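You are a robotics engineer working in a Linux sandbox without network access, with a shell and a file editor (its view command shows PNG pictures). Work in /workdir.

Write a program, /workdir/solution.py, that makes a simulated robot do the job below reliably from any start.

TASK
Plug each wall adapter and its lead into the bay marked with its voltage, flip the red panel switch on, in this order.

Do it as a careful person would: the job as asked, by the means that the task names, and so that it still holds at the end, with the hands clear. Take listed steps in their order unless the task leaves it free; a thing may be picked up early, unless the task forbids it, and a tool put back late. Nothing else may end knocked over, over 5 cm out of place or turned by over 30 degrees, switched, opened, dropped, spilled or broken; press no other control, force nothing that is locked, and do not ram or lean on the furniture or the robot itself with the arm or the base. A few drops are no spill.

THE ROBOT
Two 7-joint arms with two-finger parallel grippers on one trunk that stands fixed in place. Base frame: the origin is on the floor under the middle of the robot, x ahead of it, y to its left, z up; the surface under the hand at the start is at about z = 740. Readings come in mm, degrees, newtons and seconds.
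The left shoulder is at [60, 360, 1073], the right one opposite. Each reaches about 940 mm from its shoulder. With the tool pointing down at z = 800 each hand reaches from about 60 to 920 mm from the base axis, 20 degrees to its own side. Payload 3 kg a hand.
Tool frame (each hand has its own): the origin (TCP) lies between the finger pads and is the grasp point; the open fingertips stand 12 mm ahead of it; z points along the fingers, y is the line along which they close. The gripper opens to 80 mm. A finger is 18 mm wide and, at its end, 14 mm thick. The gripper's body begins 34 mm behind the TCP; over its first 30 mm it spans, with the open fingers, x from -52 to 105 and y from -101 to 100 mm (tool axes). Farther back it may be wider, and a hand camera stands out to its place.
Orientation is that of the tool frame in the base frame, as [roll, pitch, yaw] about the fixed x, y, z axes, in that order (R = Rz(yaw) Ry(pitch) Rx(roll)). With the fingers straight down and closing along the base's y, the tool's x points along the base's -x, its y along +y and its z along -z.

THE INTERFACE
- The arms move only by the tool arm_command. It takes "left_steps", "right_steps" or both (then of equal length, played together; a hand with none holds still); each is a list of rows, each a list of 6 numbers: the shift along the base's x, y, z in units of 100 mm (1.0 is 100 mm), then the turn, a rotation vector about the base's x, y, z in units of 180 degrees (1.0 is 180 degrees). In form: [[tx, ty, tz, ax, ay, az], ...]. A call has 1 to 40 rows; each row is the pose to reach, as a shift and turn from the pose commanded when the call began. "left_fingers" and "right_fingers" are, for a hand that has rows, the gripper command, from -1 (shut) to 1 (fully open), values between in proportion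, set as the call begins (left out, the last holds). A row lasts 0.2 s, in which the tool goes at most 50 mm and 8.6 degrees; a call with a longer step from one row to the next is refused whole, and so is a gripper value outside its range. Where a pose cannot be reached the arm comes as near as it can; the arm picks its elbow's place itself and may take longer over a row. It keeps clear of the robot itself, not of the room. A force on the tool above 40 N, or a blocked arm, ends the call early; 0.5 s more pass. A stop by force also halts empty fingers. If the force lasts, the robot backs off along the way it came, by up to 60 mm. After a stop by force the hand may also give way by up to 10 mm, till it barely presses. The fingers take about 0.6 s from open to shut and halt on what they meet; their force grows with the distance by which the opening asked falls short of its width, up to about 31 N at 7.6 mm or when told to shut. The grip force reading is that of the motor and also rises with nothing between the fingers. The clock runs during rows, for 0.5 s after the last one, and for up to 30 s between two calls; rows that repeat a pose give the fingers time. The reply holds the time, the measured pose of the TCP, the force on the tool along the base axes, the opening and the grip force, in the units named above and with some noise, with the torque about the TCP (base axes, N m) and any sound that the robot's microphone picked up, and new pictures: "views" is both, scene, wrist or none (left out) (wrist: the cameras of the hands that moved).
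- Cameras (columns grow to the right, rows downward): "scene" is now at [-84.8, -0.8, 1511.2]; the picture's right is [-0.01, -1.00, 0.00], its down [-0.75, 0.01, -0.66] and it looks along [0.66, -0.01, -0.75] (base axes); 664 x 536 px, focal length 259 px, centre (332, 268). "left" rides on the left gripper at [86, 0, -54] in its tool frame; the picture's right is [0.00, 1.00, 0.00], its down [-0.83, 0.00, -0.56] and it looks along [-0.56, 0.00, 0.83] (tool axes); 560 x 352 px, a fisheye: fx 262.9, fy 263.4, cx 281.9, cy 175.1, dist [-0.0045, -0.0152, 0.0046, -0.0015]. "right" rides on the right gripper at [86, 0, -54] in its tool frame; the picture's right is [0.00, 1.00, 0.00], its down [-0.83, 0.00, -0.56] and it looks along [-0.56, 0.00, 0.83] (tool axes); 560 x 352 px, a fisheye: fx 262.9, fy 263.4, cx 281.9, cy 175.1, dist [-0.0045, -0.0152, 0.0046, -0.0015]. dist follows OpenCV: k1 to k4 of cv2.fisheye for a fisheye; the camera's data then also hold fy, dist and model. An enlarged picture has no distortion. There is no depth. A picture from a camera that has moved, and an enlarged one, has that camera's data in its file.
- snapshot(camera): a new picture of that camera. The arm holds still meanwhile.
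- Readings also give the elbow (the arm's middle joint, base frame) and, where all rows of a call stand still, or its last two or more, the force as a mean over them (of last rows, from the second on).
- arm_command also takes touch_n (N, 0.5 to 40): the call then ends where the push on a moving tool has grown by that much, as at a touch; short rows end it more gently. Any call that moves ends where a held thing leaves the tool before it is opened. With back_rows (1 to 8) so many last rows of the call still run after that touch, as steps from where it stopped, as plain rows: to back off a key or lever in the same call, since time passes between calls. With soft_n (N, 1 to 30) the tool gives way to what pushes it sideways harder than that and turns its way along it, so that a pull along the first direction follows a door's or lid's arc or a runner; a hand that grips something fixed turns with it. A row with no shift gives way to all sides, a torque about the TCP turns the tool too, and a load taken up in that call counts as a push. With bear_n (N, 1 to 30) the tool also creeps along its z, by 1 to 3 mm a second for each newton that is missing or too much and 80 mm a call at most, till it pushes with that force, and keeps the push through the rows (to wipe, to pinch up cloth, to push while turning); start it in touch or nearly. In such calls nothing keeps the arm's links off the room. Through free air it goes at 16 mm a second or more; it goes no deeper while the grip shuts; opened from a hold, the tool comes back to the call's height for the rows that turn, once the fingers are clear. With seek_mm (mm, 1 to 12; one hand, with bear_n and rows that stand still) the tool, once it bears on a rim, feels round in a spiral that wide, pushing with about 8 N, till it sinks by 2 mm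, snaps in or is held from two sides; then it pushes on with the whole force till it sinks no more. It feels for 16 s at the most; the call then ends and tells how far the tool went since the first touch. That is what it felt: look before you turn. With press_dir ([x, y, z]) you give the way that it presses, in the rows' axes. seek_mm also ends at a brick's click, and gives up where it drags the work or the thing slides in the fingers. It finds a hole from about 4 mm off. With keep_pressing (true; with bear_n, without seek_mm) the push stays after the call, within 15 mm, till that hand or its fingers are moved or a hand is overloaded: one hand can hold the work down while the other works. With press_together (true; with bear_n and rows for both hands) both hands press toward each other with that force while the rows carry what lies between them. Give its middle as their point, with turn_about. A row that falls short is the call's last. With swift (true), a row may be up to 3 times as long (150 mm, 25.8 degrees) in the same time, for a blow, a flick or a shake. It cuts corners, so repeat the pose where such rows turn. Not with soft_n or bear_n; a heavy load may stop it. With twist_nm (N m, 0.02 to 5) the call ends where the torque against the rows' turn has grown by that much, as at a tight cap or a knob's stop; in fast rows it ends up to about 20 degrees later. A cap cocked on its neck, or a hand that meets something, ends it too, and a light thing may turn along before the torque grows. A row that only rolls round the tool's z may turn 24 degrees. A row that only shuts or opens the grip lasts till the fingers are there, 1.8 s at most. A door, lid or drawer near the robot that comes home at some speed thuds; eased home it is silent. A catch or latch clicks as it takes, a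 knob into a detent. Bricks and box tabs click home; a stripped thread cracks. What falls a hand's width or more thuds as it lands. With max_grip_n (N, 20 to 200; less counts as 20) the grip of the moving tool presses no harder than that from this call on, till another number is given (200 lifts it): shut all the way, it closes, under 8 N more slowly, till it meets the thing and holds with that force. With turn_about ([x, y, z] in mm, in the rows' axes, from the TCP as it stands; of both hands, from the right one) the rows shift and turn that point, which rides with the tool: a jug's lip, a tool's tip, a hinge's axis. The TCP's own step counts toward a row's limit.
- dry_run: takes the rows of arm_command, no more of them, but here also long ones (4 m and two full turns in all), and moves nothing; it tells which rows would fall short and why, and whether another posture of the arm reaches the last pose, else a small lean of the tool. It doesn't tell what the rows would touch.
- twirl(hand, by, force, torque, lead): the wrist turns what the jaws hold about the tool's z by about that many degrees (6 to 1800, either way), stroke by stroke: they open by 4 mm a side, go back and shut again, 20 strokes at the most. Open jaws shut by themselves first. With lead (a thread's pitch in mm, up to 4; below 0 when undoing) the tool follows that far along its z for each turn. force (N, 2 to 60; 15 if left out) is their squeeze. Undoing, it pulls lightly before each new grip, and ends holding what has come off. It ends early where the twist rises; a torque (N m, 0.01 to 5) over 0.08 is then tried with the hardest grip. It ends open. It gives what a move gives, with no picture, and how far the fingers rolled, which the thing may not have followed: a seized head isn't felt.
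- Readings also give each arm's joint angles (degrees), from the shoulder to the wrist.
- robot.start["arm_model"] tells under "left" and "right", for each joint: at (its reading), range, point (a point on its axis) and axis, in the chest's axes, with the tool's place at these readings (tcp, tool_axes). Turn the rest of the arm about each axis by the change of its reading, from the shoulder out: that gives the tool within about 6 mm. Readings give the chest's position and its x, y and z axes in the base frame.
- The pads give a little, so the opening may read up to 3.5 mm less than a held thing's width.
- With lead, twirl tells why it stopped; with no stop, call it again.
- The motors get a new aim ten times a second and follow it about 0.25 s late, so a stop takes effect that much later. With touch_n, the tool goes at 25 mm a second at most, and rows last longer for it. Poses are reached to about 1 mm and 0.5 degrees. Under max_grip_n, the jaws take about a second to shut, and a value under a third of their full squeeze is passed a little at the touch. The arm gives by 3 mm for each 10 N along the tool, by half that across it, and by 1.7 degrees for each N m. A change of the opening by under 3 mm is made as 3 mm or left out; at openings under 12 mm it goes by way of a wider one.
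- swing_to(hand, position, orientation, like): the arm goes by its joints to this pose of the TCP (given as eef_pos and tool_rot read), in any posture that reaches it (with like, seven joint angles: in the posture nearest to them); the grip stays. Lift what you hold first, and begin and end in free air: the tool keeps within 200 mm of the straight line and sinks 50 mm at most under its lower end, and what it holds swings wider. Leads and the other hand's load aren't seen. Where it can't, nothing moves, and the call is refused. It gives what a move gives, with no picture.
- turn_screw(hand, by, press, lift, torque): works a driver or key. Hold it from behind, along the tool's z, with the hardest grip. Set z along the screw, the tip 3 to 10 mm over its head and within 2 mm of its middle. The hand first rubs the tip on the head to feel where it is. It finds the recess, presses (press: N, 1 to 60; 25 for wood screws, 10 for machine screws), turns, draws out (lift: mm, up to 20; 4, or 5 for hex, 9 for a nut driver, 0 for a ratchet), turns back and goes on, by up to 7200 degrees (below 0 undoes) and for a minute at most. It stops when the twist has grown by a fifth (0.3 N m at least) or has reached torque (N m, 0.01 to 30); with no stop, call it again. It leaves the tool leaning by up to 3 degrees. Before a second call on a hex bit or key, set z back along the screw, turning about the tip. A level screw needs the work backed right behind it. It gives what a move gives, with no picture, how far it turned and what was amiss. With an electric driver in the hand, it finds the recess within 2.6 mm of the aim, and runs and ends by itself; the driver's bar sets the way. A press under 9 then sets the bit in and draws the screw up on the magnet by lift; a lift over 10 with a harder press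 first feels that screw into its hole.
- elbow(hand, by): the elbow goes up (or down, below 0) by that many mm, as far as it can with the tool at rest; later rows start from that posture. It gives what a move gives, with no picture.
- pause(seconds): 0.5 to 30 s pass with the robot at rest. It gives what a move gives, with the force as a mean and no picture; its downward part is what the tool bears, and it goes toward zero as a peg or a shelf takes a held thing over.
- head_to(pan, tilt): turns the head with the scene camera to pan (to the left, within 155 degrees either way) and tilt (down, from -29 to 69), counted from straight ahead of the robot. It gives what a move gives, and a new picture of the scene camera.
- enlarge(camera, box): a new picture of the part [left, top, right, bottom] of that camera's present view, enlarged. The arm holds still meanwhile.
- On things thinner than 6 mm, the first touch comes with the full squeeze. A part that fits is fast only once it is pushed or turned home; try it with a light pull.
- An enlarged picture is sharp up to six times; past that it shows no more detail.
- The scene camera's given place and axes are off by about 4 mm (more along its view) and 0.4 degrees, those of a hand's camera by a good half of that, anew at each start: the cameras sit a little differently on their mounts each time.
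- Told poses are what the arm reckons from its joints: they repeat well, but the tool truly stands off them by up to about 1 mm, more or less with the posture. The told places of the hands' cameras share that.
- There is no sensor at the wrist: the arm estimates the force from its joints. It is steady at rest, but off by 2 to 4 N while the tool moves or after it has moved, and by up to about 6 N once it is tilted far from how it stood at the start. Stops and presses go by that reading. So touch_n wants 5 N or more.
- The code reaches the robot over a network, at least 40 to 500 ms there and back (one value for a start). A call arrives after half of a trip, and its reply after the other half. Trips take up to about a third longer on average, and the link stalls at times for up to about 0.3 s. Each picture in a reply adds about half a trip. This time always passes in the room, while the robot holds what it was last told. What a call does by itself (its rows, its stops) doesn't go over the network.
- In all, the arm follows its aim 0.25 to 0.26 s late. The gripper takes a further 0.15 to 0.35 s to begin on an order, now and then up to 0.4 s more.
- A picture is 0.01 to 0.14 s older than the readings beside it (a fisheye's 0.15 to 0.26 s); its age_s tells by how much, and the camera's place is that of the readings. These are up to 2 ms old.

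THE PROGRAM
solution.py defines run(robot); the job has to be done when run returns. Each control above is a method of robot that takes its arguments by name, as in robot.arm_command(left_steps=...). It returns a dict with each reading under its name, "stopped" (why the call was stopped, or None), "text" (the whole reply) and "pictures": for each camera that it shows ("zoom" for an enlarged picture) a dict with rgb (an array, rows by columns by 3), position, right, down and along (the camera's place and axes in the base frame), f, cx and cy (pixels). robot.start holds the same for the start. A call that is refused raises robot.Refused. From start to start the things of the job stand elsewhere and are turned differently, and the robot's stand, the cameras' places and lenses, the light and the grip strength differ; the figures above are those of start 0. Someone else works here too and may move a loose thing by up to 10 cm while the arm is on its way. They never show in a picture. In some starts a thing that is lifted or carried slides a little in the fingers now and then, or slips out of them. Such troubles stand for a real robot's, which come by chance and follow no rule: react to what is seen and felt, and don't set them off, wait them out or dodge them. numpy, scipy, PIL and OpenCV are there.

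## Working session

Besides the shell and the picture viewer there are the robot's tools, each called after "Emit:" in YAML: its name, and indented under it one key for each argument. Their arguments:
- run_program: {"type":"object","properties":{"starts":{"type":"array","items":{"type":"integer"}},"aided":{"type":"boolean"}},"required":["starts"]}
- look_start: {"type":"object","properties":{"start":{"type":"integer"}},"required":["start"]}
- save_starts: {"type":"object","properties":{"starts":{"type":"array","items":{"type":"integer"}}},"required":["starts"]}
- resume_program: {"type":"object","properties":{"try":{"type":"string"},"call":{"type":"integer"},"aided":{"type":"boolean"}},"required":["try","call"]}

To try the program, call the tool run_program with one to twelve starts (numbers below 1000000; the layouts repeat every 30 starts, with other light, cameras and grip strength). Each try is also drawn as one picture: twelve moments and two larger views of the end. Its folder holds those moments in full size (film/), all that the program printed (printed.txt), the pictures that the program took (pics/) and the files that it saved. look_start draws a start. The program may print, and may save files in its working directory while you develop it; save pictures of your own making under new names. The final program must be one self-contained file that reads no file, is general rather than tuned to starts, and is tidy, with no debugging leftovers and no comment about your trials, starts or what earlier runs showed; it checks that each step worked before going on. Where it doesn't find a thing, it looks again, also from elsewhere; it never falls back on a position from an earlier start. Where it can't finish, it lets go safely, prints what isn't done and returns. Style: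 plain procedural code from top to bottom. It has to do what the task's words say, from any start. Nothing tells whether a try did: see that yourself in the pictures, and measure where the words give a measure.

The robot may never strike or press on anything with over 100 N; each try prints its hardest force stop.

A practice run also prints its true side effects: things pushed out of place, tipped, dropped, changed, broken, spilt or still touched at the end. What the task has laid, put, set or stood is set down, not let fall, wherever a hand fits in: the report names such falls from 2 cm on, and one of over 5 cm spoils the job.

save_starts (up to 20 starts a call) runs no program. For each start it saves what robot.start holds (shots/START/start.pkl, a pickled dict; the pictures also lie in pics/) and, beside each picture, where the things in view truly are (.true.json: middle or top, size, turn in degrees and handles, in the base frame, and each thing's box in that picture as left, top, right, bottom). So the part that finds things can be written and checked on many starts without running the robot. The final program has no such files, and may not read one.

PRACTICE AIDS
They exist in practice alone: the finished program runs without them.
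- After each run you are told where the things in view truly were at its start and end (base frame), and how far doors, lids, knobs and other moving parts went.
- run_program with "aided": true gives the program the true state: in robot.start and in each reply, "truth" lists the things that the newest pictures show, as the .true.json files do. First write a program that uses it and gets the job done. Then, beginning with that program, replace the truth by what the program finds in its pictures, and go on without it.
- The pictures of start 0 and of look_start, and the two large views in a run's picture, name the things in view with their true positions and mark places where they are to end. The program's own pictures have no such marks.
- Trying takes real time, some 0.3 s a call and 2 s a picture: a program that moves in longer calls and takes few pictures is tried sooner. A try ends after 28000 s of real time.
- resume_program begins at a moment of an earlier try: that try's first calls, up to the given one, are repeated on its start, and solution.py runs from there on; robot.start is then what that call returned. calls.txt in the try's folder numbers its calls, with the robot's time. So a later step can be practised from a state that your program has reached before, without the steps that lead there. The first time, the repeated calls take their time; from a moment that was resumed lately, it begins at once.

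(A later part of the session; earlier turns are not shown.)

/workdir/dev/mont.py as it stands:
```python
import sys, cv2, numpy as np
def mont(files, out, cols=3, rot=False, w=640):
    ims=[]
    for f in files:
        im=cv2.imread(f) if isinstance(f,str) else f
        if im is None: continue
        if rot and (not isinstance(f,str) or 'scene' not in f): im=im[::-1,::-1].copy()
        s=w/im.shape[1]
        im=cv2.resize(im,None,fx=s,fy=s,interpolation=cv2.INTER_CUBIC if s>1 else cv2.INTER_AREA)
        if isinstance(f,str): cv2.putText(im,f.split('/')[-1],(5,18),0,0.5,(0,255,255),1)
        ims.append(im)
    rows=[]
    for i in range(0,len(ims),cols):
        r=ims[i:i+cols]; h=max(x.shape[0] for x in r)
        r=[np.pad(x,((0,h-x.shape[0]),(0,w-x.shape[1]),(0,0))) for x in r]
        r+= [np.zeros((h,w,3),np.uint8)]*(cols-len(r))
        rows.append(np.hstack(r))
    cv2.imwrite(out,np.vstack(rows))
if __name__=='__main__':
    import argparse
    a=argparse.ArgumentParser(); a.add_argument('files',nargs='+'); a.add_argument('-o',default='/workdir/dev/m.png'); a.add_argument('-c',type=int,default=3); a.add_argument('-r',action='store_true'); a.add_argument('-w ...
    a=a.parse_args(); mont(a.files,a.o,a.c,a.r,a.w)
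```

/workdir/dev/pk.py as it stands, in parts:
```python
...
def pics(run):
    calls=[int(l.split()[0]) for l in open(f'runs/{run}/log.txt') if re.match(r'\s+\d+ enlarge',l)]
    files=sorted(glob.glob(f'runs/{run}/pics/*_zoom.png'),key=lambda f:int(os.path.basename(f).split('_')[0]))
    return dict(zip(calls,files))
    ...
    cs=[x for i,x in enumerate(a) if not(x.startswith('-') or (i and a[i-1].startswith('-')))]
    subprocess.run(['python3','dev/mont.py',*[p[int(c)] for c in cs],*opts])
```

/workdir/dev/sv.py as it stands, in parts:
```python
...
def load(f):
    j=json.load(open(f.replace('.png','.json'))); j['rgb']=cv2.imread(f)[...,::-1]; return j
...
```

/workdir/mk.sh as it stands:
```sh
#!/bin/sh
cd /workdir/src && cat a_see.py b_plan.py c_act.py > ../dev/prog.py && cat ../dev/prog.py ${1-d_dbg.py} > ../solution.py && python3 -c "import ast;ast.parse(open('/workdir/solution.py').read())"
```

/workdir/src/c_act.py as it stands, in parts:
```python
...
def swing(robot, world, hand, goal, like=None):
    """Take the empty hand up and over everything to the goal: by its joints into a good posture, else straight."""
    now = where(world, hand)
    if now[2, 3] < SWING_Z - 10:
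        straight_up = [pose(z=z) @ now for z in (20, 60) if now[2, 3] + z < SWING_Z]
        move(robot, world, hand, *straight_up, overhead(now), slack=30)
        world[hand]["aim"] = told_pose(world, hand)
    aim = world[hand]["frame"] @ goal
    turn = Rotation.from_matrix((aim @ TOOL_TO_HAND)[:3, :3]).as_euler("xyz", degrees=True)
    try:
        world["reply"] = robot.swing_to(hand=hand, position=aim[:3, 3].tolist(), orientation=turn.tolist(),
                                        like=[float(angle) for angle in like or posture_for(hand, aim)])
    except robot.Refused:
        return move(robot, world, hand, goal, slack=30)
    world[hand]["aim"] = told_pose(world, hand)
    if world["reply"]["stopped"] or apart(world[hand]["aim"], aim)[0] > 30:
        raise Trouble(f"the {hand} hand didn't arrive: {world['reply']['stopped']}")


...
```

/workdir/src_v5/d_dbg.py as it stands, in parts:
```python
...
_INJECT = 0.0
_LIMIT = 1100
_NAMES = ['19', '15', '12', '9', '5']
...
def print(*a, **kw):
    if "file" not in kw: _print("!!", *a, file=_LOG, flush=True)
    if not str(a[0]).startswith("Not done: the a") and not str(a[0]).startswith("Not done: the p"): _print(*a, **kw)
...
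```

Emit:
run_program:
  starts: [20,21,22,23,24,25,26,27,28,29]

```text
start 20: the program ran to its end; ended at 463 s after 309 calls; force stops 0; side effects: none; picture: runs/020_start20/film.png
truly, at the start (base frame, mm): five volt lead middle [386.0, 206.0, 743.0]; five volt wall adapter middle [505.0, 211.0, 754.0], turned -103.0 degrees; five volt barrel plug middle [510.0, 153.0, 745.0], turned -103.0 degrees; nine volt lead middle [390.0, 306.0, 743.0]; nine volt wall adapter middle [498.0, 356.0, 754.0], turned -81.0 degrees; nine volt barrel plug middle [525.0, 303.0, 745.0], turned -81.0 degrees; twelve volt lead middle [419.0, 38.0, 743.0]; twelve volt wall adapter middle [526.0, 90.0, 754.0], turned -80.0 degrees; twelve volt barrel plug middle [553.0, 38.0, 745.0], turned -80.0 degrees; fifteen volt lead middle [464.0, -227.0, 743.0]; fifteen volt wall adapter middle [566.0, -168.0, 754.0], turned -75.0 degrees; fifteen volt barrel plug middle [598.0, -217.0, 745.0], turned -75.0 degrees; nineteen volt lead middle [387.0, -18.0, 744.0]; nineteen volt wall adapter middle [505.0, -36.0, 754.0], turned -114.0 degrees; nineteen volt barrel plug middle [498.0, -95.0, 745.0], turned -114.0 degrees; red panel switch middle [624.0, -237.0, 792.0], turned to -25.0 degrees (shut -25.0, open 25.0)
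truly, at the end (base frame, mm): five volt lead middle [503.0, 306.0, 759.0]; five volt wall adapter middle [614.0, 324.0, 780.0], turned -90.0 degrees; five volt barrel plug middle [632.0, 272.0, 780.0], turned -90.0 degrees; nine volt lead middle [503.0, 194.0, 759.0]; nine volt wall adapter middle [614.0, 212.0, 780.0], turned -90.0 degrees; nine volt barrel plug middle [632.0, 160.0, 780.0], turned -90.0 degrees; twelve volt lead middle [503.0, 82.0, 759.0]; twelve volt wall adapter middle [614.0, 100.0, 780.0], turned -90.0 degrees; twelve volt barrel plug middle [632.0, 48.0, 780.0], turned -90.0 degrees; fifteen volt lead middle [503.0, -32.0, 759.0]; fifteen volt wall adapter middle [614.0, -12.0, 779.0], turned -90.0 degrees; fifteen volt barrel plug middle [632.0, -64.0, 780.0], turned -90.0 degrees; nineteen volt lead middle [503.0, -141.0, 759.0]; nineteen volt wall adapter middle [614.0, -124.0, 780.0], turned -90.0 degrees; nineteen volt barrel plug middle [632.0, -176.0, 780.0], turned -90.0 degrees; red panel switch middle [624.0, -237.0, 812.0], turned to 24.9 degrees (shut -25.0, open 25.0)
truly, parts that move: red panel switch turns from -25 (shut) to 25 (open) degrees: -25 at the start, -25 to 24.9 on the way, 24.9 at the end
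Done: all is plugged in and the switch is on

start 21: the program ran to its end; ended at 520 s after 309 calls; force stops 0; side effects: none; picture: runs/020_start21/film.png
truly, at the start (base frame, mm): five volt lead middle [405.0, 200.0, 743.0]; five volt wall adapter middle [512.0, 251.0, 754.0], turned -79.0 degrees; five volt barrel plug middle [540.0, 199.0, 745.0], turned -81.0 degrees; nine volt lead middle [339.0, 406.0, 743.0]; nine volt wall adapter middle [452.0, 369.0, 754.0], turned -124.0 degrees; nine volt barrel plug middle [436.0, 313.0, 745.0], turned -124.0 degrees; twelve volt lead middle [392.0, 127.0, 744.0]; twelve volt wall adapter middle [510.0, 145.0, 754.0], turned -97.0 degrees; twelve volt barrel plug middle [521.0, 86.0, 745.0], turned -97.0 degrees; fifteen volt lead middle [361.0, -109.0, 743.0]; fifteen volt wall adapter middle [475.0, -73.0, 754.0], turned -88.0 degrees; fifteen volt barrel plug middle [494.0, -129.0, 745.0], turned -88.0 degrees; nineteen volt lead middle [393.0, -9.0, 743.0]; nineteen volt wall adapter middle [504.0, 34.0, 754.0], turned -84.0 degrees; nineteen volt barrel plug middle [527.0, -20.0, 745.0], turned -84.0 degrees; red panel switch middle [574.0, -187.0, 792.0], turned to -25.0 degrees (shut -25.0, open 25.0)
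truly, at the end (base frame, mm): five volt lead middle [453.0, 355.0, 759.0]; five volt wall adapter middle [564.0, 374.0, 780.0], turned -90.0 degrees; five volt barrel plug middle [582.0, 322.0, 780.0], turned -90.0 degrees; nine volt lead middle [453.0, 246.0, 759.0]; nine volt wall adapter middle [564.0, 262.0, 780.0], turned -90.0 degrees; nine volt barrel plug middle [582.0, 210.0, 780.0], turned -91.0 degrees; twelve volt lead middle [453.0, 134.0, 759.0]; twelve volt wall adapter middle [564.0, 151.0, 780.0], turned -91.0 degrees; twelve volt barrel plug middle [582.0, 98.0, 780.0], turned -90.0 degrees; fifteen volt lead middle [453.0, 20.0, 759.0]; fifteen volt wall adapter middle [564.0, 38.0, 779.0], turned -90.0 degrees; fifteen volt barrel plug middle [582.0, -14.0, 780.0], turned -90.0 degrees; nineteen volt lead middle [453.0, -92.0, 759.0]; nineteen volt wall adapter middle [564.0, -74.0, 780.0], turned -90.0 degrees; nineteen volt barrel plug middle [582.0, -126.0, 780.0], turned -90.0 degrees; red panel switch middle [574.0, -187.0, 812.0], turned to 24.9 degrees (shut -25.0, open 25.0)
truly, parts that move: red panel switch turns from -25 (shut) to 25 (open) degrees: -25 at the start, -25 to 24.9 on the way, 24.9 at the end
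Done: all is plugged in and the switch is on

start 22: the program ran to its end; ended at 566 s after 332 calls; force stops 0; side effects: none; picture: runs/020_start22/film.png
truly, at the start (base frame, mm): five volt lead middle [273.0, 101.0, 742.0]; five volt wall adapter middle [362.0, 179.0, 754.0], turned -64.0 degrees; five volt barrel plug middle [402.0, 138.0, 745.0], turned -64.0 degrees; nine volt lead middle [329.0, 337.0, 743.0]; nine volt wall adapter middle [448.0, 343.0, 754.0], turned -103.0 degrees; nine volt barrel plug middle [453.0, 284.0, 745.0], turned -103.0 degrees; twelve volt lead middle [390.0, 72.0, 743.0]; twelve volt wall adapter middle [503.0, 117.0, 754.0], turned -97.0 degrees; twelve volt barrel plug middle [514.0, 59.0, 745.0], turned -97.0 degrees; fifteen volt lead middle [352.0, -216.0, 743.0]; fifteen volt wall adapter middle [453.0, -153.0, 754.0], turned -73.0 degrees; fifteen volt barrel plug middle [486.0, -201.0, 745.0], turned -73.0 degrees; nineteen volt lead middle [383.0, -87.0, 743.0]; nineteen volt wall adapter middle [493.0, -41.0, 754.0], turned -83.0 degrees; nineteen volt barrel plug middle [517.0, -94.0, 745.0], turned -83.0 degrees; red panel switch middle [574.0, -237.0, 792.0], turned to -25.0 degrees (shut -25.0, open 25.0)
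truly, at the end (base frame, mm): five volt lead middle [453.0, 306.0, 759.0]; five volt wall adapter middle [564.0, 324.0, 780.0], turned -90.0 degrees; five volt barrel plug middle [582.0, 272.0, 780.0], turned -90.0 degrees; nine volt lead middle [453.0, 195.0, 759.0]; nine volt wall adapter middle [564.0, 212.0, 780.0], turned -90.0 degrees; nine volt barrel plug middle [582.0, 160.0, 780.0], turned -90.0 degrees; twelve volt lead middle [456.0, 54.0, 760.0]; twelve volt wall adapter middle [564.0, 100.0, 780.0], turned -90.0 degrees; twelve volt barrel plug middle [582.0, 48.0, 780.0], turned -90.0 degrees; fifteen volt lead middle [453.0, -30.0, 759.0]; fifteen volt wall adapter middle [564.0, -12.0, 779.0], turned -89.0 degrees; fifteen volt barrel plug middle [582.0, -64.0, 780.0], turned -90.0 degrees; nineteen volt lead middle [453.0, -142.0, 759.0]; nineteen volt wall adapter middle [564.0, -124.0, 780.0], turned -90.0 degrees; nineteen volt barrel plug middle [582.0, -176.0, 780.0], turned -90.0 degrees; red panel switch middle [574.0, -237.0, 812.0], turned to 24.9 degrees (shut -25.0, open 25.0)
truly, parts that move: red panel switch turns from -25 (shut) to 25 (open) degrees: -25 at the start, -25 to 24.9 on the way, 24.9 at the end
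Done: all is plugged in and the switch is on

start 23: the program ran to its end; ended at 500 s after 323 calls; force stops 0; side effects: none; picture: runs/020_start23/film.png
truly, at the start (base frame, mm): five volt lead middle [541.0, 146.0, 743.0]; five volt wall adapter middle [658.0, 168.0, 754.0], turned -95.0 degrees; five volt barrel plug middle [671.0, 111.0, 745.0], turned -95.0 degrees; nine volt lead middle [514.0, 301.0, 743.0]; nine volt wall adapter middle [631.0, 285.0, 754.0], turned -113.0 degrees; nine volt barrel plug middle [625.0, 226.0, 745.0], turned -113.0 degrees; twelve volt lead middle [471.0, 18.0, 744.0]; twelve volt wall adapter middle [581.0, 61.0, 754.0], turned -83.0 degrees; twelve volt barrel plug middle [604.0, 8.0, 745.0], turned -87.0 degrees; fifteen volt lead middle [512.0, -239.0, 743.0]; fifteen volt wall adapter middle [623.0, -198.0, 754.0], turned -85.0 degrees; fifteen volt barrel plug middle [646.0, -252.0, 745.0], turned -85.0 degrees; nineteen volt lead middle [495.0, -52.0, 744.0]; nineteen volt wall adapter middle [614.0, -51.0, 754.0], turned -105.0 degrees; nineteen volt barrel plug middle [617.0, -110.0, 745.0], turned -105.0 degrees; red panel switch middle [724.0, -287.0, 792.0], turned to -25.0 degrees (shut -25.0, open 25.0)
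truly, at the end (base frame, mm): five volt lead middle [603.0, 255.0, 759.0]; five volt wall adapter middle [715.0, 274.0, 780.0], turned -90.0 degrees; five volt barrel plug middle [732.0, 222.0, 780.0], turned -90.0 degrees; nine volt lead middle [603.0, 146.0, 759.0]; nine volt wall adapter middle [715.0, 162.0, 780.0], turned -90.0 degrees; nine volt barrel plug middle [732.0, 110.0, 780.0], turned -90.0 degrees; twelve volt lead middle [617.0, -14.0, 757.0]; twelve volt wall adapter middle [714.0, 50.0, 780.0], turned -90.0 degrees; twelve volt barrel plug middle [732.0, -2.0, 780.0], turned -89.0 degrees; fifteen volt lead middle [602.0, -93.0, 760.0]; fifteen volt wall adapter middle [714.0, -62.0, 780.0], turned -90.0 degrees; fifteen volt barrel plug middle [732.0, -114.0, 780.0], turned -90.0 degrees; nineteen volt lead middle [646.0, -140.0, 762.0]; nineteen volt wall adapter middle [714.0, -174.0, 780.0], turned -90.0 degrees; nineteen volt barrel plug middle [732.0, -226.0, 780.0], turned -90.0 degrees; red panel switch middle [724.0, -287.0, 812.0], turned to 24.9 degrees (shut -25.0, open 25.0)
truly, parts that move: red panel switch turns from -25 (shut) to 25 (open) degrees: -25 at the start, -25 to 24.9 on the way, 24.9 at the end
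Done: all is plugged in and the switch is on

start 24: the program ran to its end; ended at 467 s after 295 calls; force stops 0; side effects: none; picture: runs/020_start24/film.png
truly, at the start (base frame, mm): five volt lead middle [353.0, 253.0, 743.0]; five volt wall adapter middle [471.0, 266.0, 754.0], turned -99.0 degrees; five volt barrel plug middle [480.0, 208.0, 745.0], turned -99.0 degrees; nine volt lead middle [364.0, 359.0, 743.0]; nine volt wall adapter middle [471.0, 412.0, 754.0], turned -79.0 degrees; nine volt barrel plug middle [499.0, 360.0, 745.0], turned -79.0 degrees; twelve volt lead middle [342.0, 102.0, 743.0]; twelve volt wall adapter middle [450.0, 151.0, 754.0], turned -81.0 degrees; twelve volt barrel plug middle [476.0, 98.0, 745.0], turned -81.0 degrees; fifteen volt lead middle [344.0, -168.0, 743.0]; fifteen volt wall adapter middle [447.0, -110.0, 754.0], turned -76.0 degrees; fifteen volt barrel plug middle [478.0, -160.0, 745.0], turned -76.0 degrees; nineteen volt lead middle [403.0, -39.0, 743.0]; nineteen volt wall adapter middle [500.0, 4.0, 754.0], turned -65.0 degrees; nineteen volt barrel plug middle [540.0, -40.0, 745.0], turned -65.0 degrees; red panel switch middle [574.0, -187.0, 792.0], turned to -25.0 degrees (shut -25.0, open 25.0)
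truly, at the end (base frame, mm): five volt lead middle [453.0, 356.0, 759.0]; five volt wall adapter middle [565.0, 374.0, 780.0], turned -90.0 degrees; five volt barrel plug middle [582.0, 322.0, 780.0], turned -90.0 degrees; nine volt lead middle [453.0, 245.0, 759.0]; nine volt wall adapter middle [564.0, 262.0, 780.0], turned -90.0 degrees; nine volt barrel plug middle [582.0, 210.0, 780.0], turned -90.0 degrees; twelve volt lead middle [453.0, 132.0, 759.0]; twelve volt wall adapter middle [564.0, 150.0, 780.0], turned -90.0 degrees; twelve volt barrel plug middle [582.0, 98.0, 780.0], turned -90.0 degrees; fifteen volt lead middle [453.0, 20.0, 759.0]; fifteen volt wall adapter middle [564.0, 38.0, 780.0], turned -90.0 degrees; fifteen volt barrel plug middle [582.0, -14.0, 780.0], turned -90.0 degrees; nineteen volt lead middle [467.0, -61.0, 759.0]; nineteen volt wall adapter middle [564.0, -74.0, 780.0], turned -90.0 degrees; nineteen volt barrel plug middle [582.0, -126.0, 780.0], turned -90.0 degrees; red panel switch middle [574.0, -187.0, 812.0], turned to 24.9 degrees (shut -25.0, open 25.0)
truly, parts that move: red panel switch turns from -25 (shut) to 25 (open) degrees: -25 at the start, -25 to 24.9 on the way, 24.9 at the end
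Done: all is plugged in and the switch is on

start 25: the program ran to its end; ended at 690 s after 390 calls; force stops 0; side effects: none; picture: runs/020_start25/film.png
truly, at the start (base frame, mm): five volt lead middle [409.0, 239.0, 743.0]; five volt wall adapter middle [506.0, 308.0, 754.0], turned -70.0 degrees; five volt barrel plug middle [542.0, 262.0, 745.0], turned -70.0 degrees; nine volt lead middle [512.0, 400.0, 743.0]; nine volt wall adapter middle [603.0, 475.0, 754.0], turned -66.0 degrees; nine volt barrel plug middle [642.0, 431.0, 745.0], turned -66.0 degrees; twelve volt lead middle [475.0, 152.0, 743.0]; twelve volt wall adapter middle [583.0, 202.0, 754.0], turned -81.0 degrees; twelve volt barrel plug middle [609.0, 149.0, 745.0], turned -81.0 degrees; fifteen volt lead middle [514.0, -152.0, 743.0]; fifteen volt wall adapter middle [615.0, -90.0, 754.0], turned -74.0 degrees; fifteen volt barrel plug middle [647.0, -139.0, 745.0], turned -74.0 degrees; nineteen volt lead middle [468.0, 19.0, 743.0]; nineteen volt wall adapter middle [567.0, 85.0, 754.0], turned -72.0 degrees; nineteen volt barrel plug middle [601.0, 37.0, 745.0], turned -72.0 degrees; red panel switch middle [674.0, -137.0, 792.0], turned to -25.0 degrees (shut -25.0, open 25.0)
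truly, at the end (base frame, mm): five volt lead middle [553.0, 404.0, 759.0]; five volt wall adapter middle [664.0, 423.0, 780.0], turned -89.0 degrees; five volt barrel plug middle [682.0, 372.0, 780.0], turned -91.0 degrees; nine volt lead middle [553.0, 295.0, 759.0]; nine volt wall adapter middle [664.0, 312.0, 780.0], turned -90.0 degrees; nine volt barrel plug middle [682.0, 260.0, 780.0], turned -90.0 degrees; twelve volt lead middle [553.0, 181.0, 759.0]; twelve volt wall adapter middle [664.0, 199.0, 780.0], turned -90.0 degrees; twelve volt barrel plug middle [682.0, 148.0, 780.0], turned -89.0 degrees; fifteen volt lead middle [555.0, 77.0, 758.0]; fifteen volt wall adapter middle [664.0, 88.0, 780.0], turned -90.0 degrees; fifteen volt barrel plug middle [681.0, 35.0, 779.0], turned -87.0 degrees; nineteen volt lead middle [553.0, -43.0, 759.0]; nineteen volt wall adapter middle [664.0, -25.0, 780.0], turned -89.0 degrees; nineteen volt barrel plug middle [682.0, -76.0, 780.0], turned -90.0 degrees; red panel switch middle [674.0, -137.0, 812.0], turned to 24.9 degrees (shut -25.0, open 25.0)
truly, parts that move: red panel switch turns from -25 (shut) to 25 (open) degrees: -25 at the start, -25 to 24.9 on the way, 24.9 at the end
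Trouble with the adapter for bay 2 from the switch: it slipped out of the fingers
Trouble with the plug for bay 2 from the switch: it didn't snap home
Trouble with the adapter for bay 4 from the switch: it slipped out of the fingers
Done: all is plugged in and the switch is on

start 26: the program ran to its end; ended at 443 s after 295 calls; force stops 0; side effects: none; picture: runs/020_start26/film.png
truly, at the start (base frame, mm): five volt lead middle [467.0, 298.0, 744.0]; five volt wall adapter middle [584.0, 319.0, 754.0], turned -96.0 degrees; five volt barrel plug middle [596.0, 261.0, 745.0], turned -96.0 degrees; nine volt lead middle [476.0, 344.0, 743.0]; nine volt wall adapter middle [564.0, 423.0, 754.0], turned -63.0 degrees; nine volt barrel plug middle [605.0, 382.0, 745.0], turned -64.0 degrees; twelve volt lead middle [440.0, 192.0, 743.0]; twelve volt wall adapter middle [559.0, 199.0, 754.0], turned -102.0 degrees; twelve volt barrel plug middle [564.0, 141.0, 745.0], turned -102.0 degrees; fifteen volt lead middle [495.0, -129.0, 743.0]; fifteen volt wall adapter middle [586.0, -51.0, 754.0], turned -65.0 degrees; fifteen volt barrel plug middle [625.0, -94.0, 745.0], turned -65.0 degrees; nineteen volt lead middle [471.0, 36.0, 743.0]; nineteen volt wall adapter middle [584.0, 75.0, 754.0], turned -87.0 degrees; nineteen volt barrel plug middle [605.0, 20.0, 745.0], turned -87.0 degrees; red panel switch middle [674.0, -137.0, 792.0], turned to -25.0 degrees (shut -25.0, open 25.0)
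truly, at the end (base frame, mm): five volt lead middle [553.0, 406.0, 759.0]; five volt wall adapter middle [664.0, 424.0, 780.0], turned -90.0 degrees; five volt barrel plug middle [682.0, 372.0, 780.0], turned -90.0 degrees; nine volt lead middle [553.0, 295.0, 759.0]; nine volt wall adapter middle [664.0, 312.0, 780.0], turned -90.0 degrees; nine volt barrel plug middle [682.0, 260.0, 780.0], turned -90.0 degrees; twelve volt lead middle [553.0, 183.0, 759.0]; twelve volt wall adapter middle [664.0, 200.0, 780.0], turned -90.0 degrees; twelve volt barrel plug middle [682.0, 148.0, 780.0], turned -90.0 degrees; fifteen volt lead middle [553.0, 68.0, 759.0]; fifteen volt wall adapter middle [664.0, 88.0, 780.0], turned -90.0 degrees; fifteen volt barrel plug middle [682.0, 36.0, 780.0], turned -90.0 degrees; nineteen volt lead middle [553.0, -41.0, 759.0]; nineteen volt wall adapter middle [664.0, -24.0, 780.0], turned -91.0 degrees; nineteen volt barrel plug middle [682.0, -76.0, 780.0], turned -90.0 degrees; red panel switch middle [674.0, -137.0, 812.0], turned to 24.9 degrees (shut -25.0, open 25.0)
truly, parts that move: red panel switch turns from -25 (shut) to 25 (open) degrees: -25 at the start, -25 to 24.9 on the way, 24.9 at the end
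Done: all is plugged in and the switch is on

start 27: the program ran to its end; ended at 484 s after 324 calls; force stops 0; side effects: none; picture: runs/020_start27/film.png
truly, at the start (base frame, mm): five volt lead middle [348.0, 218.0, 743.0]; five volt wall adapter middle [457.0, 266.0, 754.0], turned -81.0 degrees; five volt barrel plug middle [483.0, 214.0, 745.0], turned -81.0 degrees; nine volt lead middle [459.0, 308.0, 743.0]; nine volt wall adapter middle [547.0, 356.0, 754.0], turned -55.0 degrees; nine volt barrel plug middle [594.0, 321.0, 745.0], turned -55.0 degrees; twelve volt lead middle [436.0, 90.0, 743.0]; twelve volt wall adapter middle [536.0, 155.0, 754.0], turned -72.0 degrees; twelve volt barrel plug middle [570.0, 107.0, 745.0], turned -72.0 degrees; fifteen volt lead middle [398.0, -170.0, 743.0]; fifteen volt wall adapter middle [507.0, -122.0, 754.0], turned -82.0 degrees; fifteen volt barrel plug middle [532.0, -175.0, 745.0], turned -82.0 degrees; nineteen volt lead middle [437.0, -27.0, 743.0]; nineteen volt wall adapter middle [551.0, 5.0, 754.0], turned -90.0 degrees; nineteen volt barrel plug middle [569.0, -51.0, 745.0], turned -90.0 degrees; red panel switch middle [624.0, -187.0, 792.0], turned to -25.0 degrees (shut -25.0, open 25.0)
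truly, at the end (base frame, mm): five volt lead middle [503.0, 352.0, 758.0]; five volt wall adapter middle [614.0, 374.0, 780.0], turned -90.0 degrees; five volt barrel plug middle [632.0, 322.0, 780.0], turned -90.0 degrees; nine volt lead middle [511.0, 265.0, 760.0]; nine volt wall adapter middle [614.0, 261.0, 780.0], turned -89.0 degrees; nine volt barrel plug middle [632.0, 210.0, 780.0], turned -90.0 degrees; twelve volt lead middle [503.0, 131.0, 758.0]; twelve volt wall adapter middle [614.0, 150.0, 780.0], turned -90.0 degrees; twelve volt barrel plug middle [632.0, 98.0, 780.0], turned -89.0 degrees; fifteen volt lead middle [503.0, 19.0, 759.0]; fifteen volt wall adapter middle [614.0, 38.0, 780.0], turned -90.0 degrees; fifteen volt barrel plug middle [632.0, -14.0, 780.0], turned -91.0 degrees; nineteen volt lead middle [503.0, -92.0, 759.0]; nineteen volt wall adapter middle [614.0, -74.0, 780.0], turned -90.0 degrees; nineteen volt barrel plug middle [632.0, -126.0, 780.0], turned -90.0 degrees; red panel switch middle [624.0, -187.0, 812.0], turned to 24.9 degrees (shut -25.0, open 25.0)
truly, parts that move: red panel switch turns from -25 (shut) to 25 (open) degrees: -25 at the start, -25 to 24.9 on the way, 24.9 at the end
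Trouble with the adapter for bay 4 from the switch: it slipped out of the fingers
Done: all is plugged in and the switch is on

start 28: the program ran to its end; ended at 521 s after 295 calls; force stops 0; side effects: none; picture: runs/020_start28/film.png
truly, at the start (base frame, mm): five volt lead middle [379.0, 130.0, 743.0]; five volt wall adapter middle [493.0, 164.0, 754.0], turned -89.0 degrees; five volt barrel plug middle [512.0, 108.0, 745.0], turned -89.0 degrees; nine volt lead middle [443.0, 309.0, 743.0]; nine volt wall adapter middle [562.0, 320.0, 754.0], turned -100.0 degrees; nine volt barrel plug middle [569.0, 262.0, 745.0], turned -100.0 degrees; twelve volt lead middle [399.0, 1.0, 743.0]; twelve volt wall adapter middle [511.0, 41.0, 754.0], turned -86.0 degrees; twelve volt barrel plug middle [533.0, -13.0, 745.0], turned -86.0 degrees; fifteen volt lead middle [460.0, -297.0, 743.0]; fifteen volt wall adapter middle [571.0, -255.0, 754.0], turned -85.0 degrees; fifteen volt barrel plug middle [594.0, -309.0, 745.0], turned -85.0 degrees; nineteen volt lead middle [418.0, -160.0, 743.0]; nineteen volt wall adapter middle [507.0, -82.0, 754.0], turned -64.0 degrees; nineteen volt barrel plug middle [548.0, -125.0, 745.0], turned -64.0 degrees; red panel switch middle [624.0, -287.0, 792.0], turned to -25.0 degrees (shut -25.0, open 25.0)
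truly, at the end (base frame, mm): five volt lead middle [503.0, 256.0, 759.0]; five volt wall adapter middle [614.0, 274.0, 780.0], turned -90.0 degrees; five volt barrel plug middle [632.0, 222.0, 780.0], turned -90.0 degrees; nine volt lead middle [504.0, 146.0, 758.0]; nine volt wall adapter middle [614.0, 162.0, 780.0], turned -90.0 degrees; nine volt barrel plug middle [632.0, 110.0, 780.0], turned -90.0 degrees; twelve volt lead middle [503.0, 32.0, 759.0]; twelve volt wall adapter middle [614.0, 50.0, 780.0], turned -90.0 degrees; twelve volt barrel plug middle [632.0, -2.0, 780.0], turned -90.0 degrees; fifteen volt lead middle [505.0, -76.0, 759.0]; fifteen volt wall adapter middle [614.0, -62.0, 780.0], turned -90.0 degrees; fifteen volt barrel plug middle [632.0, -114.0, 780.0], turned -90.0 degrees; nineteen volt lead middle [503.0, -192.0, 759.0]; nineteen volt wall adapter middle [614.0, -174.0, 780.0], turned -90.0 degrees; nineteen volt barrel plug middle [632.0, -226.0, 780.0], turned -90.0 degrees; red panel switch middle [624.0, -287.0, 812.0], turned to 24.9 degrees (shut -25.0, open 25.0)
truly, parts that move: red panel switch turns from -25 (shut) to 25 (open) degrees: -25 at the start, -25 to 24.9 on the way, 24.9 at the end
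Done: all is plugged in and the switch is on

start 29: the program ran to its end; ended at 622 s after 366 calls; force stops 0; side effects: none; picture: runs/020_start29/film.png
truly, at the start (base frame, mm): five volt lead middle [387.0, 141.0, 743.0]; five volt wall adapter middle [489.0, 201.0, 754.0], turned -75.0 degrees; five volt barrel plug middle [521.0, 152.0, 745.0], turned -75.0 degrees; nine volt lead middle [434.0, 352.0, 743.0]; nine volt wall adapter middle [552.0, 338.0, 754.0], turned -112.0 degrees; nine volt barrel plug middle [547.0, 279.0, 745.0], turned -112.0 degrees; twelve volt lead middle [415.0, 63.0, 743.0]; twelve volt wall adapter middle [528.0, 99.0, 754.0], turned -88.0 degrees; twelve volt barrel plug middle [548.0, 44.0, 745.0], turned -88.0 degrees; fifteen volt lead middle [515.0, -197.0, 743.0]; fifteen volt wall adapter middle [624.0, -150.0, 754.0], turned -82.0 degrees; fifteen volt barrel plug middle [649.0, -203.0, 745.0], turned -82.0 degrees; nineteen volt lead middle [487.0, -69.0, 743.0]; nineteen volt wall adapter middle [591.0, -12.0, 754.0], turned -77.0 degrees; nineteen volt barrel plug middle [621.0, -62.0, 745.0], turned -77.0 degrees; red panel switch middle [674.0, -237.0, 792.0], turned to -25.0 degrees (shut -25.0, open 25.0)
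truly, at the end (base frame, mm): five volt lead middle [553.0, 306.0, 760.0]; five volt wall adapter middle [665.0, 324.0, 780.0], turned -90.0 degrees; five volt barrel plug middle [682.0, 272.0, 780.0], turned -91.0 degrees; nine volt lead middle [553.0, 194.0, 759.0]; nine volt wall adapter middle [665.0, 212.0, 780.0], turned -90.0 degrees; nine volt barrel plug middle [682.0, 160.0, 780.0], turned -90.0 degrees; twelve volt lead middle [553.0, 81.0, 759.0]; twelve volt wall adapter middle [664.0, 100.0, 780.0], turned -90.0 degrees; twelve volt barrel plug middle [682.0, 48.0, 780.0], turned -90.0 degrees; fifteen volt lead middle [568.0, -12.0, 773.0]; fifteen volt wall adapter middle [664.0, -12.0, 780.0], turned -90.0 degrees; fifteen volt barrel plug middle [682.0, -64.0, 780.0], turned 89.0 degrees; nineteen volt lead middle [553.0, -142.0, 759.0]; nineteen volt wall adapter middle [664.0, -124.0, 780.0], turned -90.0 degrees; nineteen volt barrel plug middle [682.0, -176.0, 780.0], turned -90.0 degrees; red panel switch middle [674.0, -237.0, 812.0], turned to 24.9 degrees (shut -25.0, open 25.0)
truly, parts that move: red panel switch turns from -25 (shut) to 25 (open) degrees: -25 at the start, -25 to 24.9 on the way, 24.9 at the end
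Done: all is plugged in and the switch is on
```

```bash
cd /workdir && ls runs/020_start25 && head -c 1200 runs/020_start25/calls.txt; echo; for s in 20 21 22 23 24 25 26 27 28 29; do echo $s $(grep -c -i snap runs/020_start$s/calls.txt); done
```

```text
calls.txt
film
film.png
pics
printed.txt
solution.py
1 1.1 s enlarge
2 1.4 s enlarge
3 3.8 s swing_to
4 5.3 s arm_command
5 5.6 s enlarge
6 10.8 s arm_command
7 14.3 s swing_to
8 16.1 s arm_command
9 16.3 s enlarge
10 17.8 s arm_command
11 19.4 s swing_to
12 21.4 s swing_to
13 22.9 s arm_command
14 23.1 s enlarge
15 28.4 s arm_command
16 30.9 s swing_to
17 32.7 s arm_command
18 32.9 s enlarge
19 34.5 s arm_command
20 37.1 s swing_to
21 37.4 s enlarge
22 38.0 s enlarge
23 42.7 s swing_to
24 43.8 s arm_command
25 44.0 s enlarge
26 45.6 s arm_command
27 46.9 s swing_to
28 48.6 s arm_command
29 51.4 s arm_command
30 52.7 s arm_command
31 57.7 s arm_command
32 59.0 s arm_command
33 61.0 s arm_command
34 63.5 s swing_to
35 63.7 s enlarge
36 64.4 s enlarge
37 69.5 s swing_to
38 71.2 s arm_command
39 71.4 s enlarge
40 72.7 s arm_command
41 75.5 s arm_command
42 76.8 s arm_command
43 77.1 s enlarge
44 79.7 s arm_command
45 82.5 s arm_command
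46 83.9 s arm_command
47 85.8 s arm_command
48 88.4 s swing_to
49 88.6 s enlarge
50 89.3 s enlarge
51 94.8 s swing_to
52 96.3 s arm_command
53 96.5 s enlarge
54 97.9 s arm_command
55 100.7 s arm_command
56 102.5 s arm_command
57 102.7 s enlarge
58 105.5 s arm_command
59 106.8 s arm_command
60 108.7 s arm_
20 0
21 0
22 0
23 0
24 0
25 0
26 0
27 0
28 0
29 0
```

View /workdir/runs/020_start25/film.png

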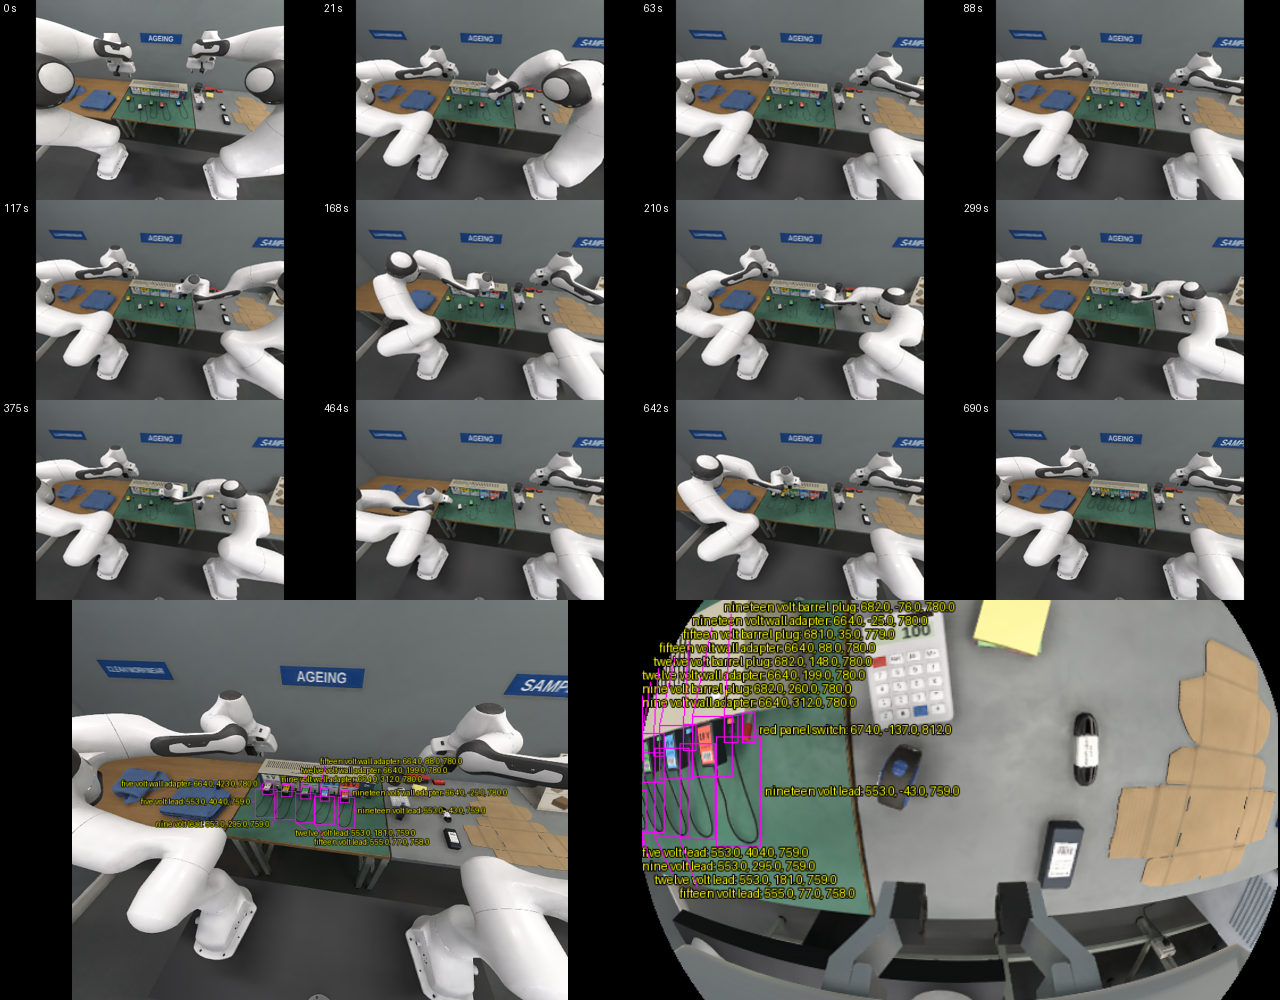

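```bash
cd /workdir && python3 - <<'EOF'
import glob,os,json
run='020_start25'
calls=[l.split() for l in open(f'runs/{run}/calls.txt')]
en=[(int(c[0]),float(c[1])) for c in calls if c[-1]=='enlarge']
files=sorted(glob.glob(f'runs/{run}/pics/*_zoom.png'),key=lambda f:int(os.path.basename(f).split('_')[0]))
print(len(en),len(files))
sel=[]
for (n,t),f in zip(en,files):
    if 255<t<400:
        j=json.load(open(f.replace('.png','.json'))); print(n,t,os.path.basename(f),[round(x) for x in j['position']])
        if j['position'][2]<1200: sel.append(f)
import subprocess
subprocess.run(['python3','dev/mont.py',*sel,'-c','5','-w','300'])
print([ (c[0],c[1],c[-1][:3]) for c in calls if 290<float(c[1])<395])
EOF
```

```text
106 106
148 257.0 179_zoom.png [610, -134, 848]
150 262.3 181_zoom.png [655, 88, 885]
158 276.3 190_zoom.png [-84, 11, 1513]
159 276.9 191_zoom.png [-84, 11, 1513]
162 283.7 195_zoom.png [571, -228, 903]
166 289.3 199_zoom.png [572, -228, 841]
168 293.8 201_zoom.png [670, 36, 878]
183 337.9 219_zoom.png [-84, 11, 1513]
184 338.5 220_zoom.png [-84, 11, 1513]
187 345.0 223_zoom.png [583, -223, 904]
191 350.5 227_zoom.png [582, -224, 842]
193 355.0 230_zoom.png [670, 36, 880]
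203 379.6 241_zoom.png [-84, 11, 1513]
204 380.3 242_zoom.png [-84, 11, 1513]
207 386.7 245_zoom.png [636, 490, 912]
211 392.9 249_zoom.png [636, 490, 850]
[('167', '293.6', 'arm'), ('168', '293.8', 'enl'), ('169', '296.3', 'arm'), ('170', '298.9', 'arm'), ('171', '315.8', 'arm'), ('172', '317.3', 'arm'), ('173', '318.6', 'arm'), ('174', '320.2', 'arm'), ('175', '321.1', 'arm'), ('176', '322.9', 'arm'), ('177', '327.1', 'arm'), ('178', '330.2', 'arm'), ('179', '331.9', 'arm'), ('180', '333.6', 'arm'), ('181', '335.6', 'arm'), ('182', '337.6', 'swi'), ('183', '337.9', 'enl'), ('184', '338.5', 'enl'), ('185', '343.1', 'swi'), ('186', '344.8', 'arm'), ('187', '345.0', 'enl'), ('188', '346.4', 'arm'), ('189', '349.1', 'arm'), ('190', '350.3', 'arm'), ('191', '350.5', 'enl'), ('192', '354.8', 'arm'), ('193', '355.0', 'enl'), ('194', '357.3', 'arm'), ('195', '359.7', 'arm'), ('196', '369.8', 'arm'), ('197', '371.1', 'arm'), ('198', '372.5', 'arm'), ('199', '373.4', 'arm'), ('200', '374.8', 'arm'), ('201', '376.5', 'arm'), ('202', '379.4', 'swi'), ('203', '379.6', 'enl'), ('204', '380.3', 'enl'), ('205', '384.2', 'swi'), ('206', '386.5', 'arm'), ('207', '386.7', 'enl'), ('208', '388.1', 'arm'), ('209', '390.8', 'arm'), ('210', '392.7', 'arm'), ('211', '392.9', 'enl'), ('212', '394.9', 'arm')]
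```

View /workdir/dev/m.png

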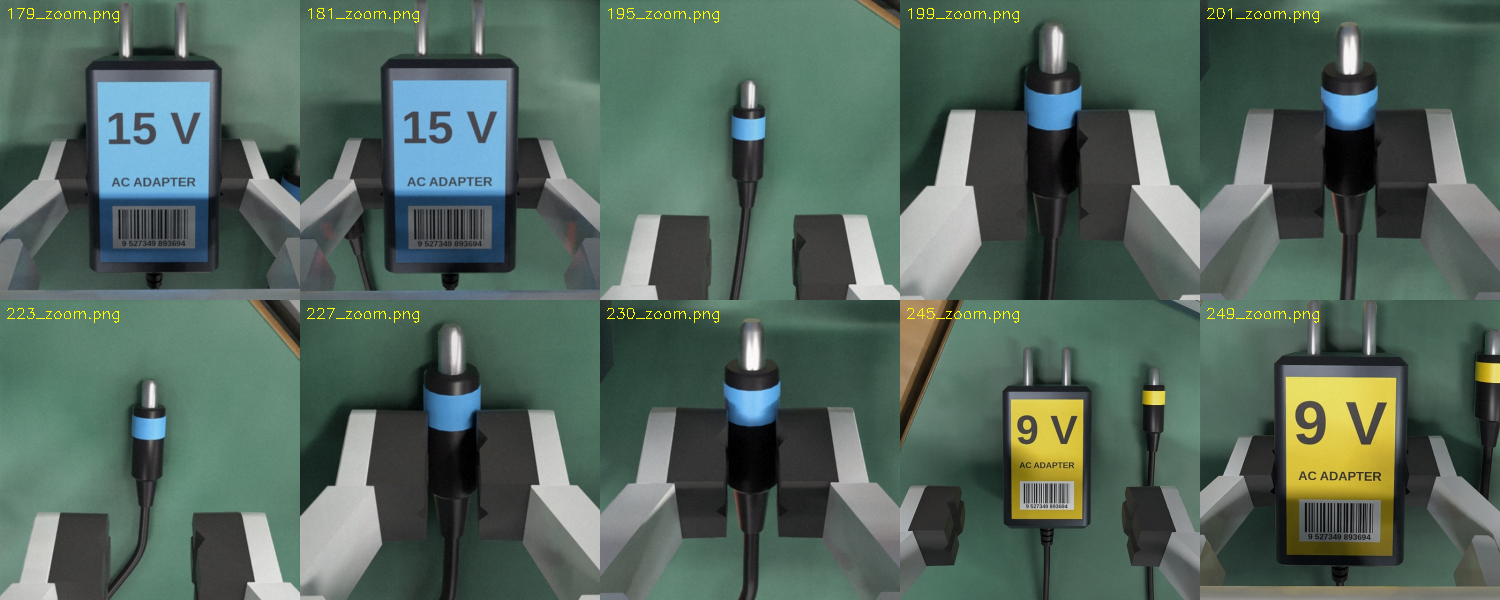

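```bash
cd /workdir && cat dev/mkres.py; ./mk.sh; sed -i 's/^_LIMIT = 1100/_LIMIT = 385/' solution.py
```

```text
"""mkres.py RUN CALL 'code': solution.py that sets up the world as in RUN at CALL and then runs code"""
import sys,pickle,subprocess,numpy as np,base64,zlib
sys.path.insert(0,'dev')
run,call,code=sys.argv[1],int(sys.argv[2]),sys.argv[3]
st=pickle.load(open(f'runs/{run}/states.pkl','rb'))
w=[w for n,w in st['states'] if n<=call][-1]
w.pop('gripped',None)
for n,e in st['cal'].items():
    e=dict(e); e['view']=dict(e['view'],rgb=np.zeros(e['view']['rgb'].shape,np.uint8)); w[n]=e
blob=base64.b64encode(zlib.compress(pickle.dumps(w))).decode()
subprocess.run(['./mk.sh'])
open('solution.py','a').write(f'''
import base64,zlib
def run(robot):
    robot=_W["robot"]=_Robot(robot)
    world=_W["w"]=pickle.loads(zlib.decompress(base64.b64decode("{blob}")))
    world["reply"]=robot.start if "left_eef_pos" in robot.start else robot.pause(seconds=0.5)
    for h in HANDS: world[h]["aim"]=told_pose(world,h); world[h].setdefault("opening",80)
    try:
'''+''.join('        '+l+'\n' for l in code.split('\n'))+'''    except Exception:
        print(traceback.format_exc())
''')
```

Emit:
run_program:
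  starts: [25]
  aided: true

```text
start 25: the program ran to its end; ended at 393 s after 224 calls; force stops 0; side effects: none; picture: runs/021_start25/film.png
truly, at the start (base frame, mm): five volt lead middle [409.0, 239.0, 743.0]; five volt wall adapter middle [506.0, 308.0, 754.0], turned -70.0 degrees; five volt barrel plug middle [542.0, 262.0, 745.0], turned -70.0 degrees; nine volt lead middle [512.0, 400.0, 743.0]; nine volt wall adapter middle [603.0, 475.0, 754.0], turned -66.0 degrees; nine volt barrel plug middle [642.0, 431.0, 745.0], turned -66.0 degrees; twelve volt lead middle [475.0, 152.0, 743.0]; twelve volt wall adapter middle [583.0, 202.0, 754.0], turned -81.0 degrees; twelve volt barrel plug middle [609.0, 149.0, 745.0], turned -81.0 degrees; fifteen volt lead middle [514.0, -152.0, 743.0]; fifteen volt wall adapter middle [615.0, -90.0, 754.0], turned -74.0 degrees; fifteen volt barrel plug middle [647.0, -139.0, 745.0], turned -74.0 degrees; nineteen volt lead middle [468.0, 19.0, 743.0]; nineteen volt wall adapter middle [567.0, 85.0, 754.0], turned -72.0 degrees; nineteen volt barrel plug middle [601.0, 37.0, 745.0], turned -72.0 degrees; red panel switch middle [674.0, -137.0, 792.0], turned to -25.0 degrees (shut -25.0, open 25.0)
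truly, at the end (base frame, mm): five volt lead middle [497.0, 380.0, 750.0]; five volt wall adapter middle [665.0, 424.0, 780.0], turned -90.0 degrees; five volt barrel plug middle [543.0, 261.0, 746.0], turned -107.0 degrees; nine volt lead middle [392.0, 481.0, 743.0]; nine volt wall adapter middle [524.0, 525.0, 754.0], turned -90.0 degrees; nine volt barrel plug middle [505.0, 471.0, 746.0], turned -78.0 degrees; twelve volt lead middle [451.0, 151.0, 743.0]; twelve volt wall adapter middle [583.0, 202.0, 754.0], turned -81.0 degrees; twelve volt barrel plug middle [565.0, 138.0, 745.0], turned -80.0 degrees; fifteen volt lead middle [553.0, 69.0, 759.0]; fifteen volt wall adapter middle [664.0, 88.0, 780.0], turned -90.0 degrees; fifteen volt barrel plug middle [682.0, 36.0, 780.0], turned -90.0 degrees; nineteen volt lead middle [553.0, -42.0, 759.0]; nineteen volt wall adapter middle [664.0, -24.0, 780.0], turned -90.0 degrees; nineteen volt barrel plug middle [682.0, -76.0, 780.0], turned -90.0 degrees; red panel switch middle [674.0, -137.0, 792.0], turned to -25.0 degrees (shut -25.0, open 25.0)
truly, parts that move: red panel switch turns from -25 (shut) to 25 (open) degrees: -25 at the start, -25 to -25 on the way, -25 at the end
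LIMIT; plugged 5
Not done: the switch isn't on
```

```bash
cd /workdir && python3 dev/mkres.py 021_start25 40 'survey(robot, world)
for _ in range(2):
    job = next_job(world)
    do_job(robot, world, *job)
    survey(robot, world)
    if ("plug", 1) in world["plugged"]: break'
```

```text
(no output)
```

Emit:
resume_program:
  try: "020_start25"
  call: 157
  aided: true

```text
start 25: the program ran to its end; ended at 309 s after 20 calls; force stops 0; side effects: none; picture: runs/022_start25/film.png
truly, at the start (base frame, mm): five volt lead middle [409.0, 239.0, 743.0]; five volt wall adapter middle [506.0, 308.0, 754.0], turned -70.0 degrees; five volt barrel plug middle [542.0, 262.0, 745.0], turned -70.0 degrees; nine volt lead middle [512.0, 400.0, 743.0]; nine volt wall adapter middle [603.0, 475.0, 754.0], turned -66.0 degrees; nine volt barrel plug middle [642.0, 431.0, 745.0], turned -66.0 degrees; twelve volt lead middle [475.0, 152.0, 743.0]; twelve volt wall adapter middle [583.0, 202.0, 754.0], turned -81.0 degrees; twelve volt barrel plug middle [609.0, 149.0, 745.0], turned -81.0 degrees; fifteen volt lead middle [514.0, -152.0, 743.0]; fifteen volt wall adapter middle [615.0, -90.0, 754.0], turned -74.0 degrees; fifteen volt barrel plug middle [647.0, -139.0, 745.0], turned -74.0 degrees; nineteen volt lead middle [468.0, 19.0, 743.0]; nineteen volt wall adapter middle [567.0, 85.0, 754.0], turned -72.0 degrees; nineteen volt barrel plug middle [601.0, 37.0, 745.0], turned -72.0 degrees; red panel switch middle [674.0, -137.0, 792.0], turned to -25.0 degrees (shut -25.0, open 25.0)
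truly, at the end (base frame, mm): five volt lead middle [409.0, 239.0, 743.0]; five volt wall adapter middle [506.0, 308.0, 754.0], turned -70.0 degrees; five volt barrel plug middle [542.0, 262.0, 745.0], turned -70.0 degrees; nine volt lead middle [512.0, 400.0, 743.0]; nine volt wall adapter middle [603.0, 475.0, 754.0], turned -66.0 degrees; nine volt barrel plug middle [642.0, 431.0, 745.0], turned -66.0 degrees; twelve volt lead middle [451.0, 151.0, 743.0]; twelve volt wall adapter middle [583.0, 202.0, 754.0], turned -81.0 degrees; twelve volt barrel plug middle [565.0, 139.0, 745.0], turned -79.0 degrees; fifteen volt lead middle [553.0, 69.0, 759.0]; fifteen volt wall adapter middle [664.0, 88.0, 780.0], turned -90.0 degrees; fifteen volt barrel plug middle [682.0, 36.0, 780.0], turned -90.0 degrees; nineteen volt lead middle [553.0, -43.0, 759.0]; nineteen volt wall adapter middle [664.0, -25.0, 780.0], turned -89.0 degrees; nineteen volt barrel plug middle [682.0, -76.0, 780.0], turned -90.0 degrees; red panel switch middle [674.0, -137.0, 792.0], turned to -25.0 degrees (shut -25.0, open 25.0)
truly, parts that move: red panel switch turns from -25 (shut) to 25 (open) degrees: -25 at the start, -25 to -25 on the way, -25 at the end
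```

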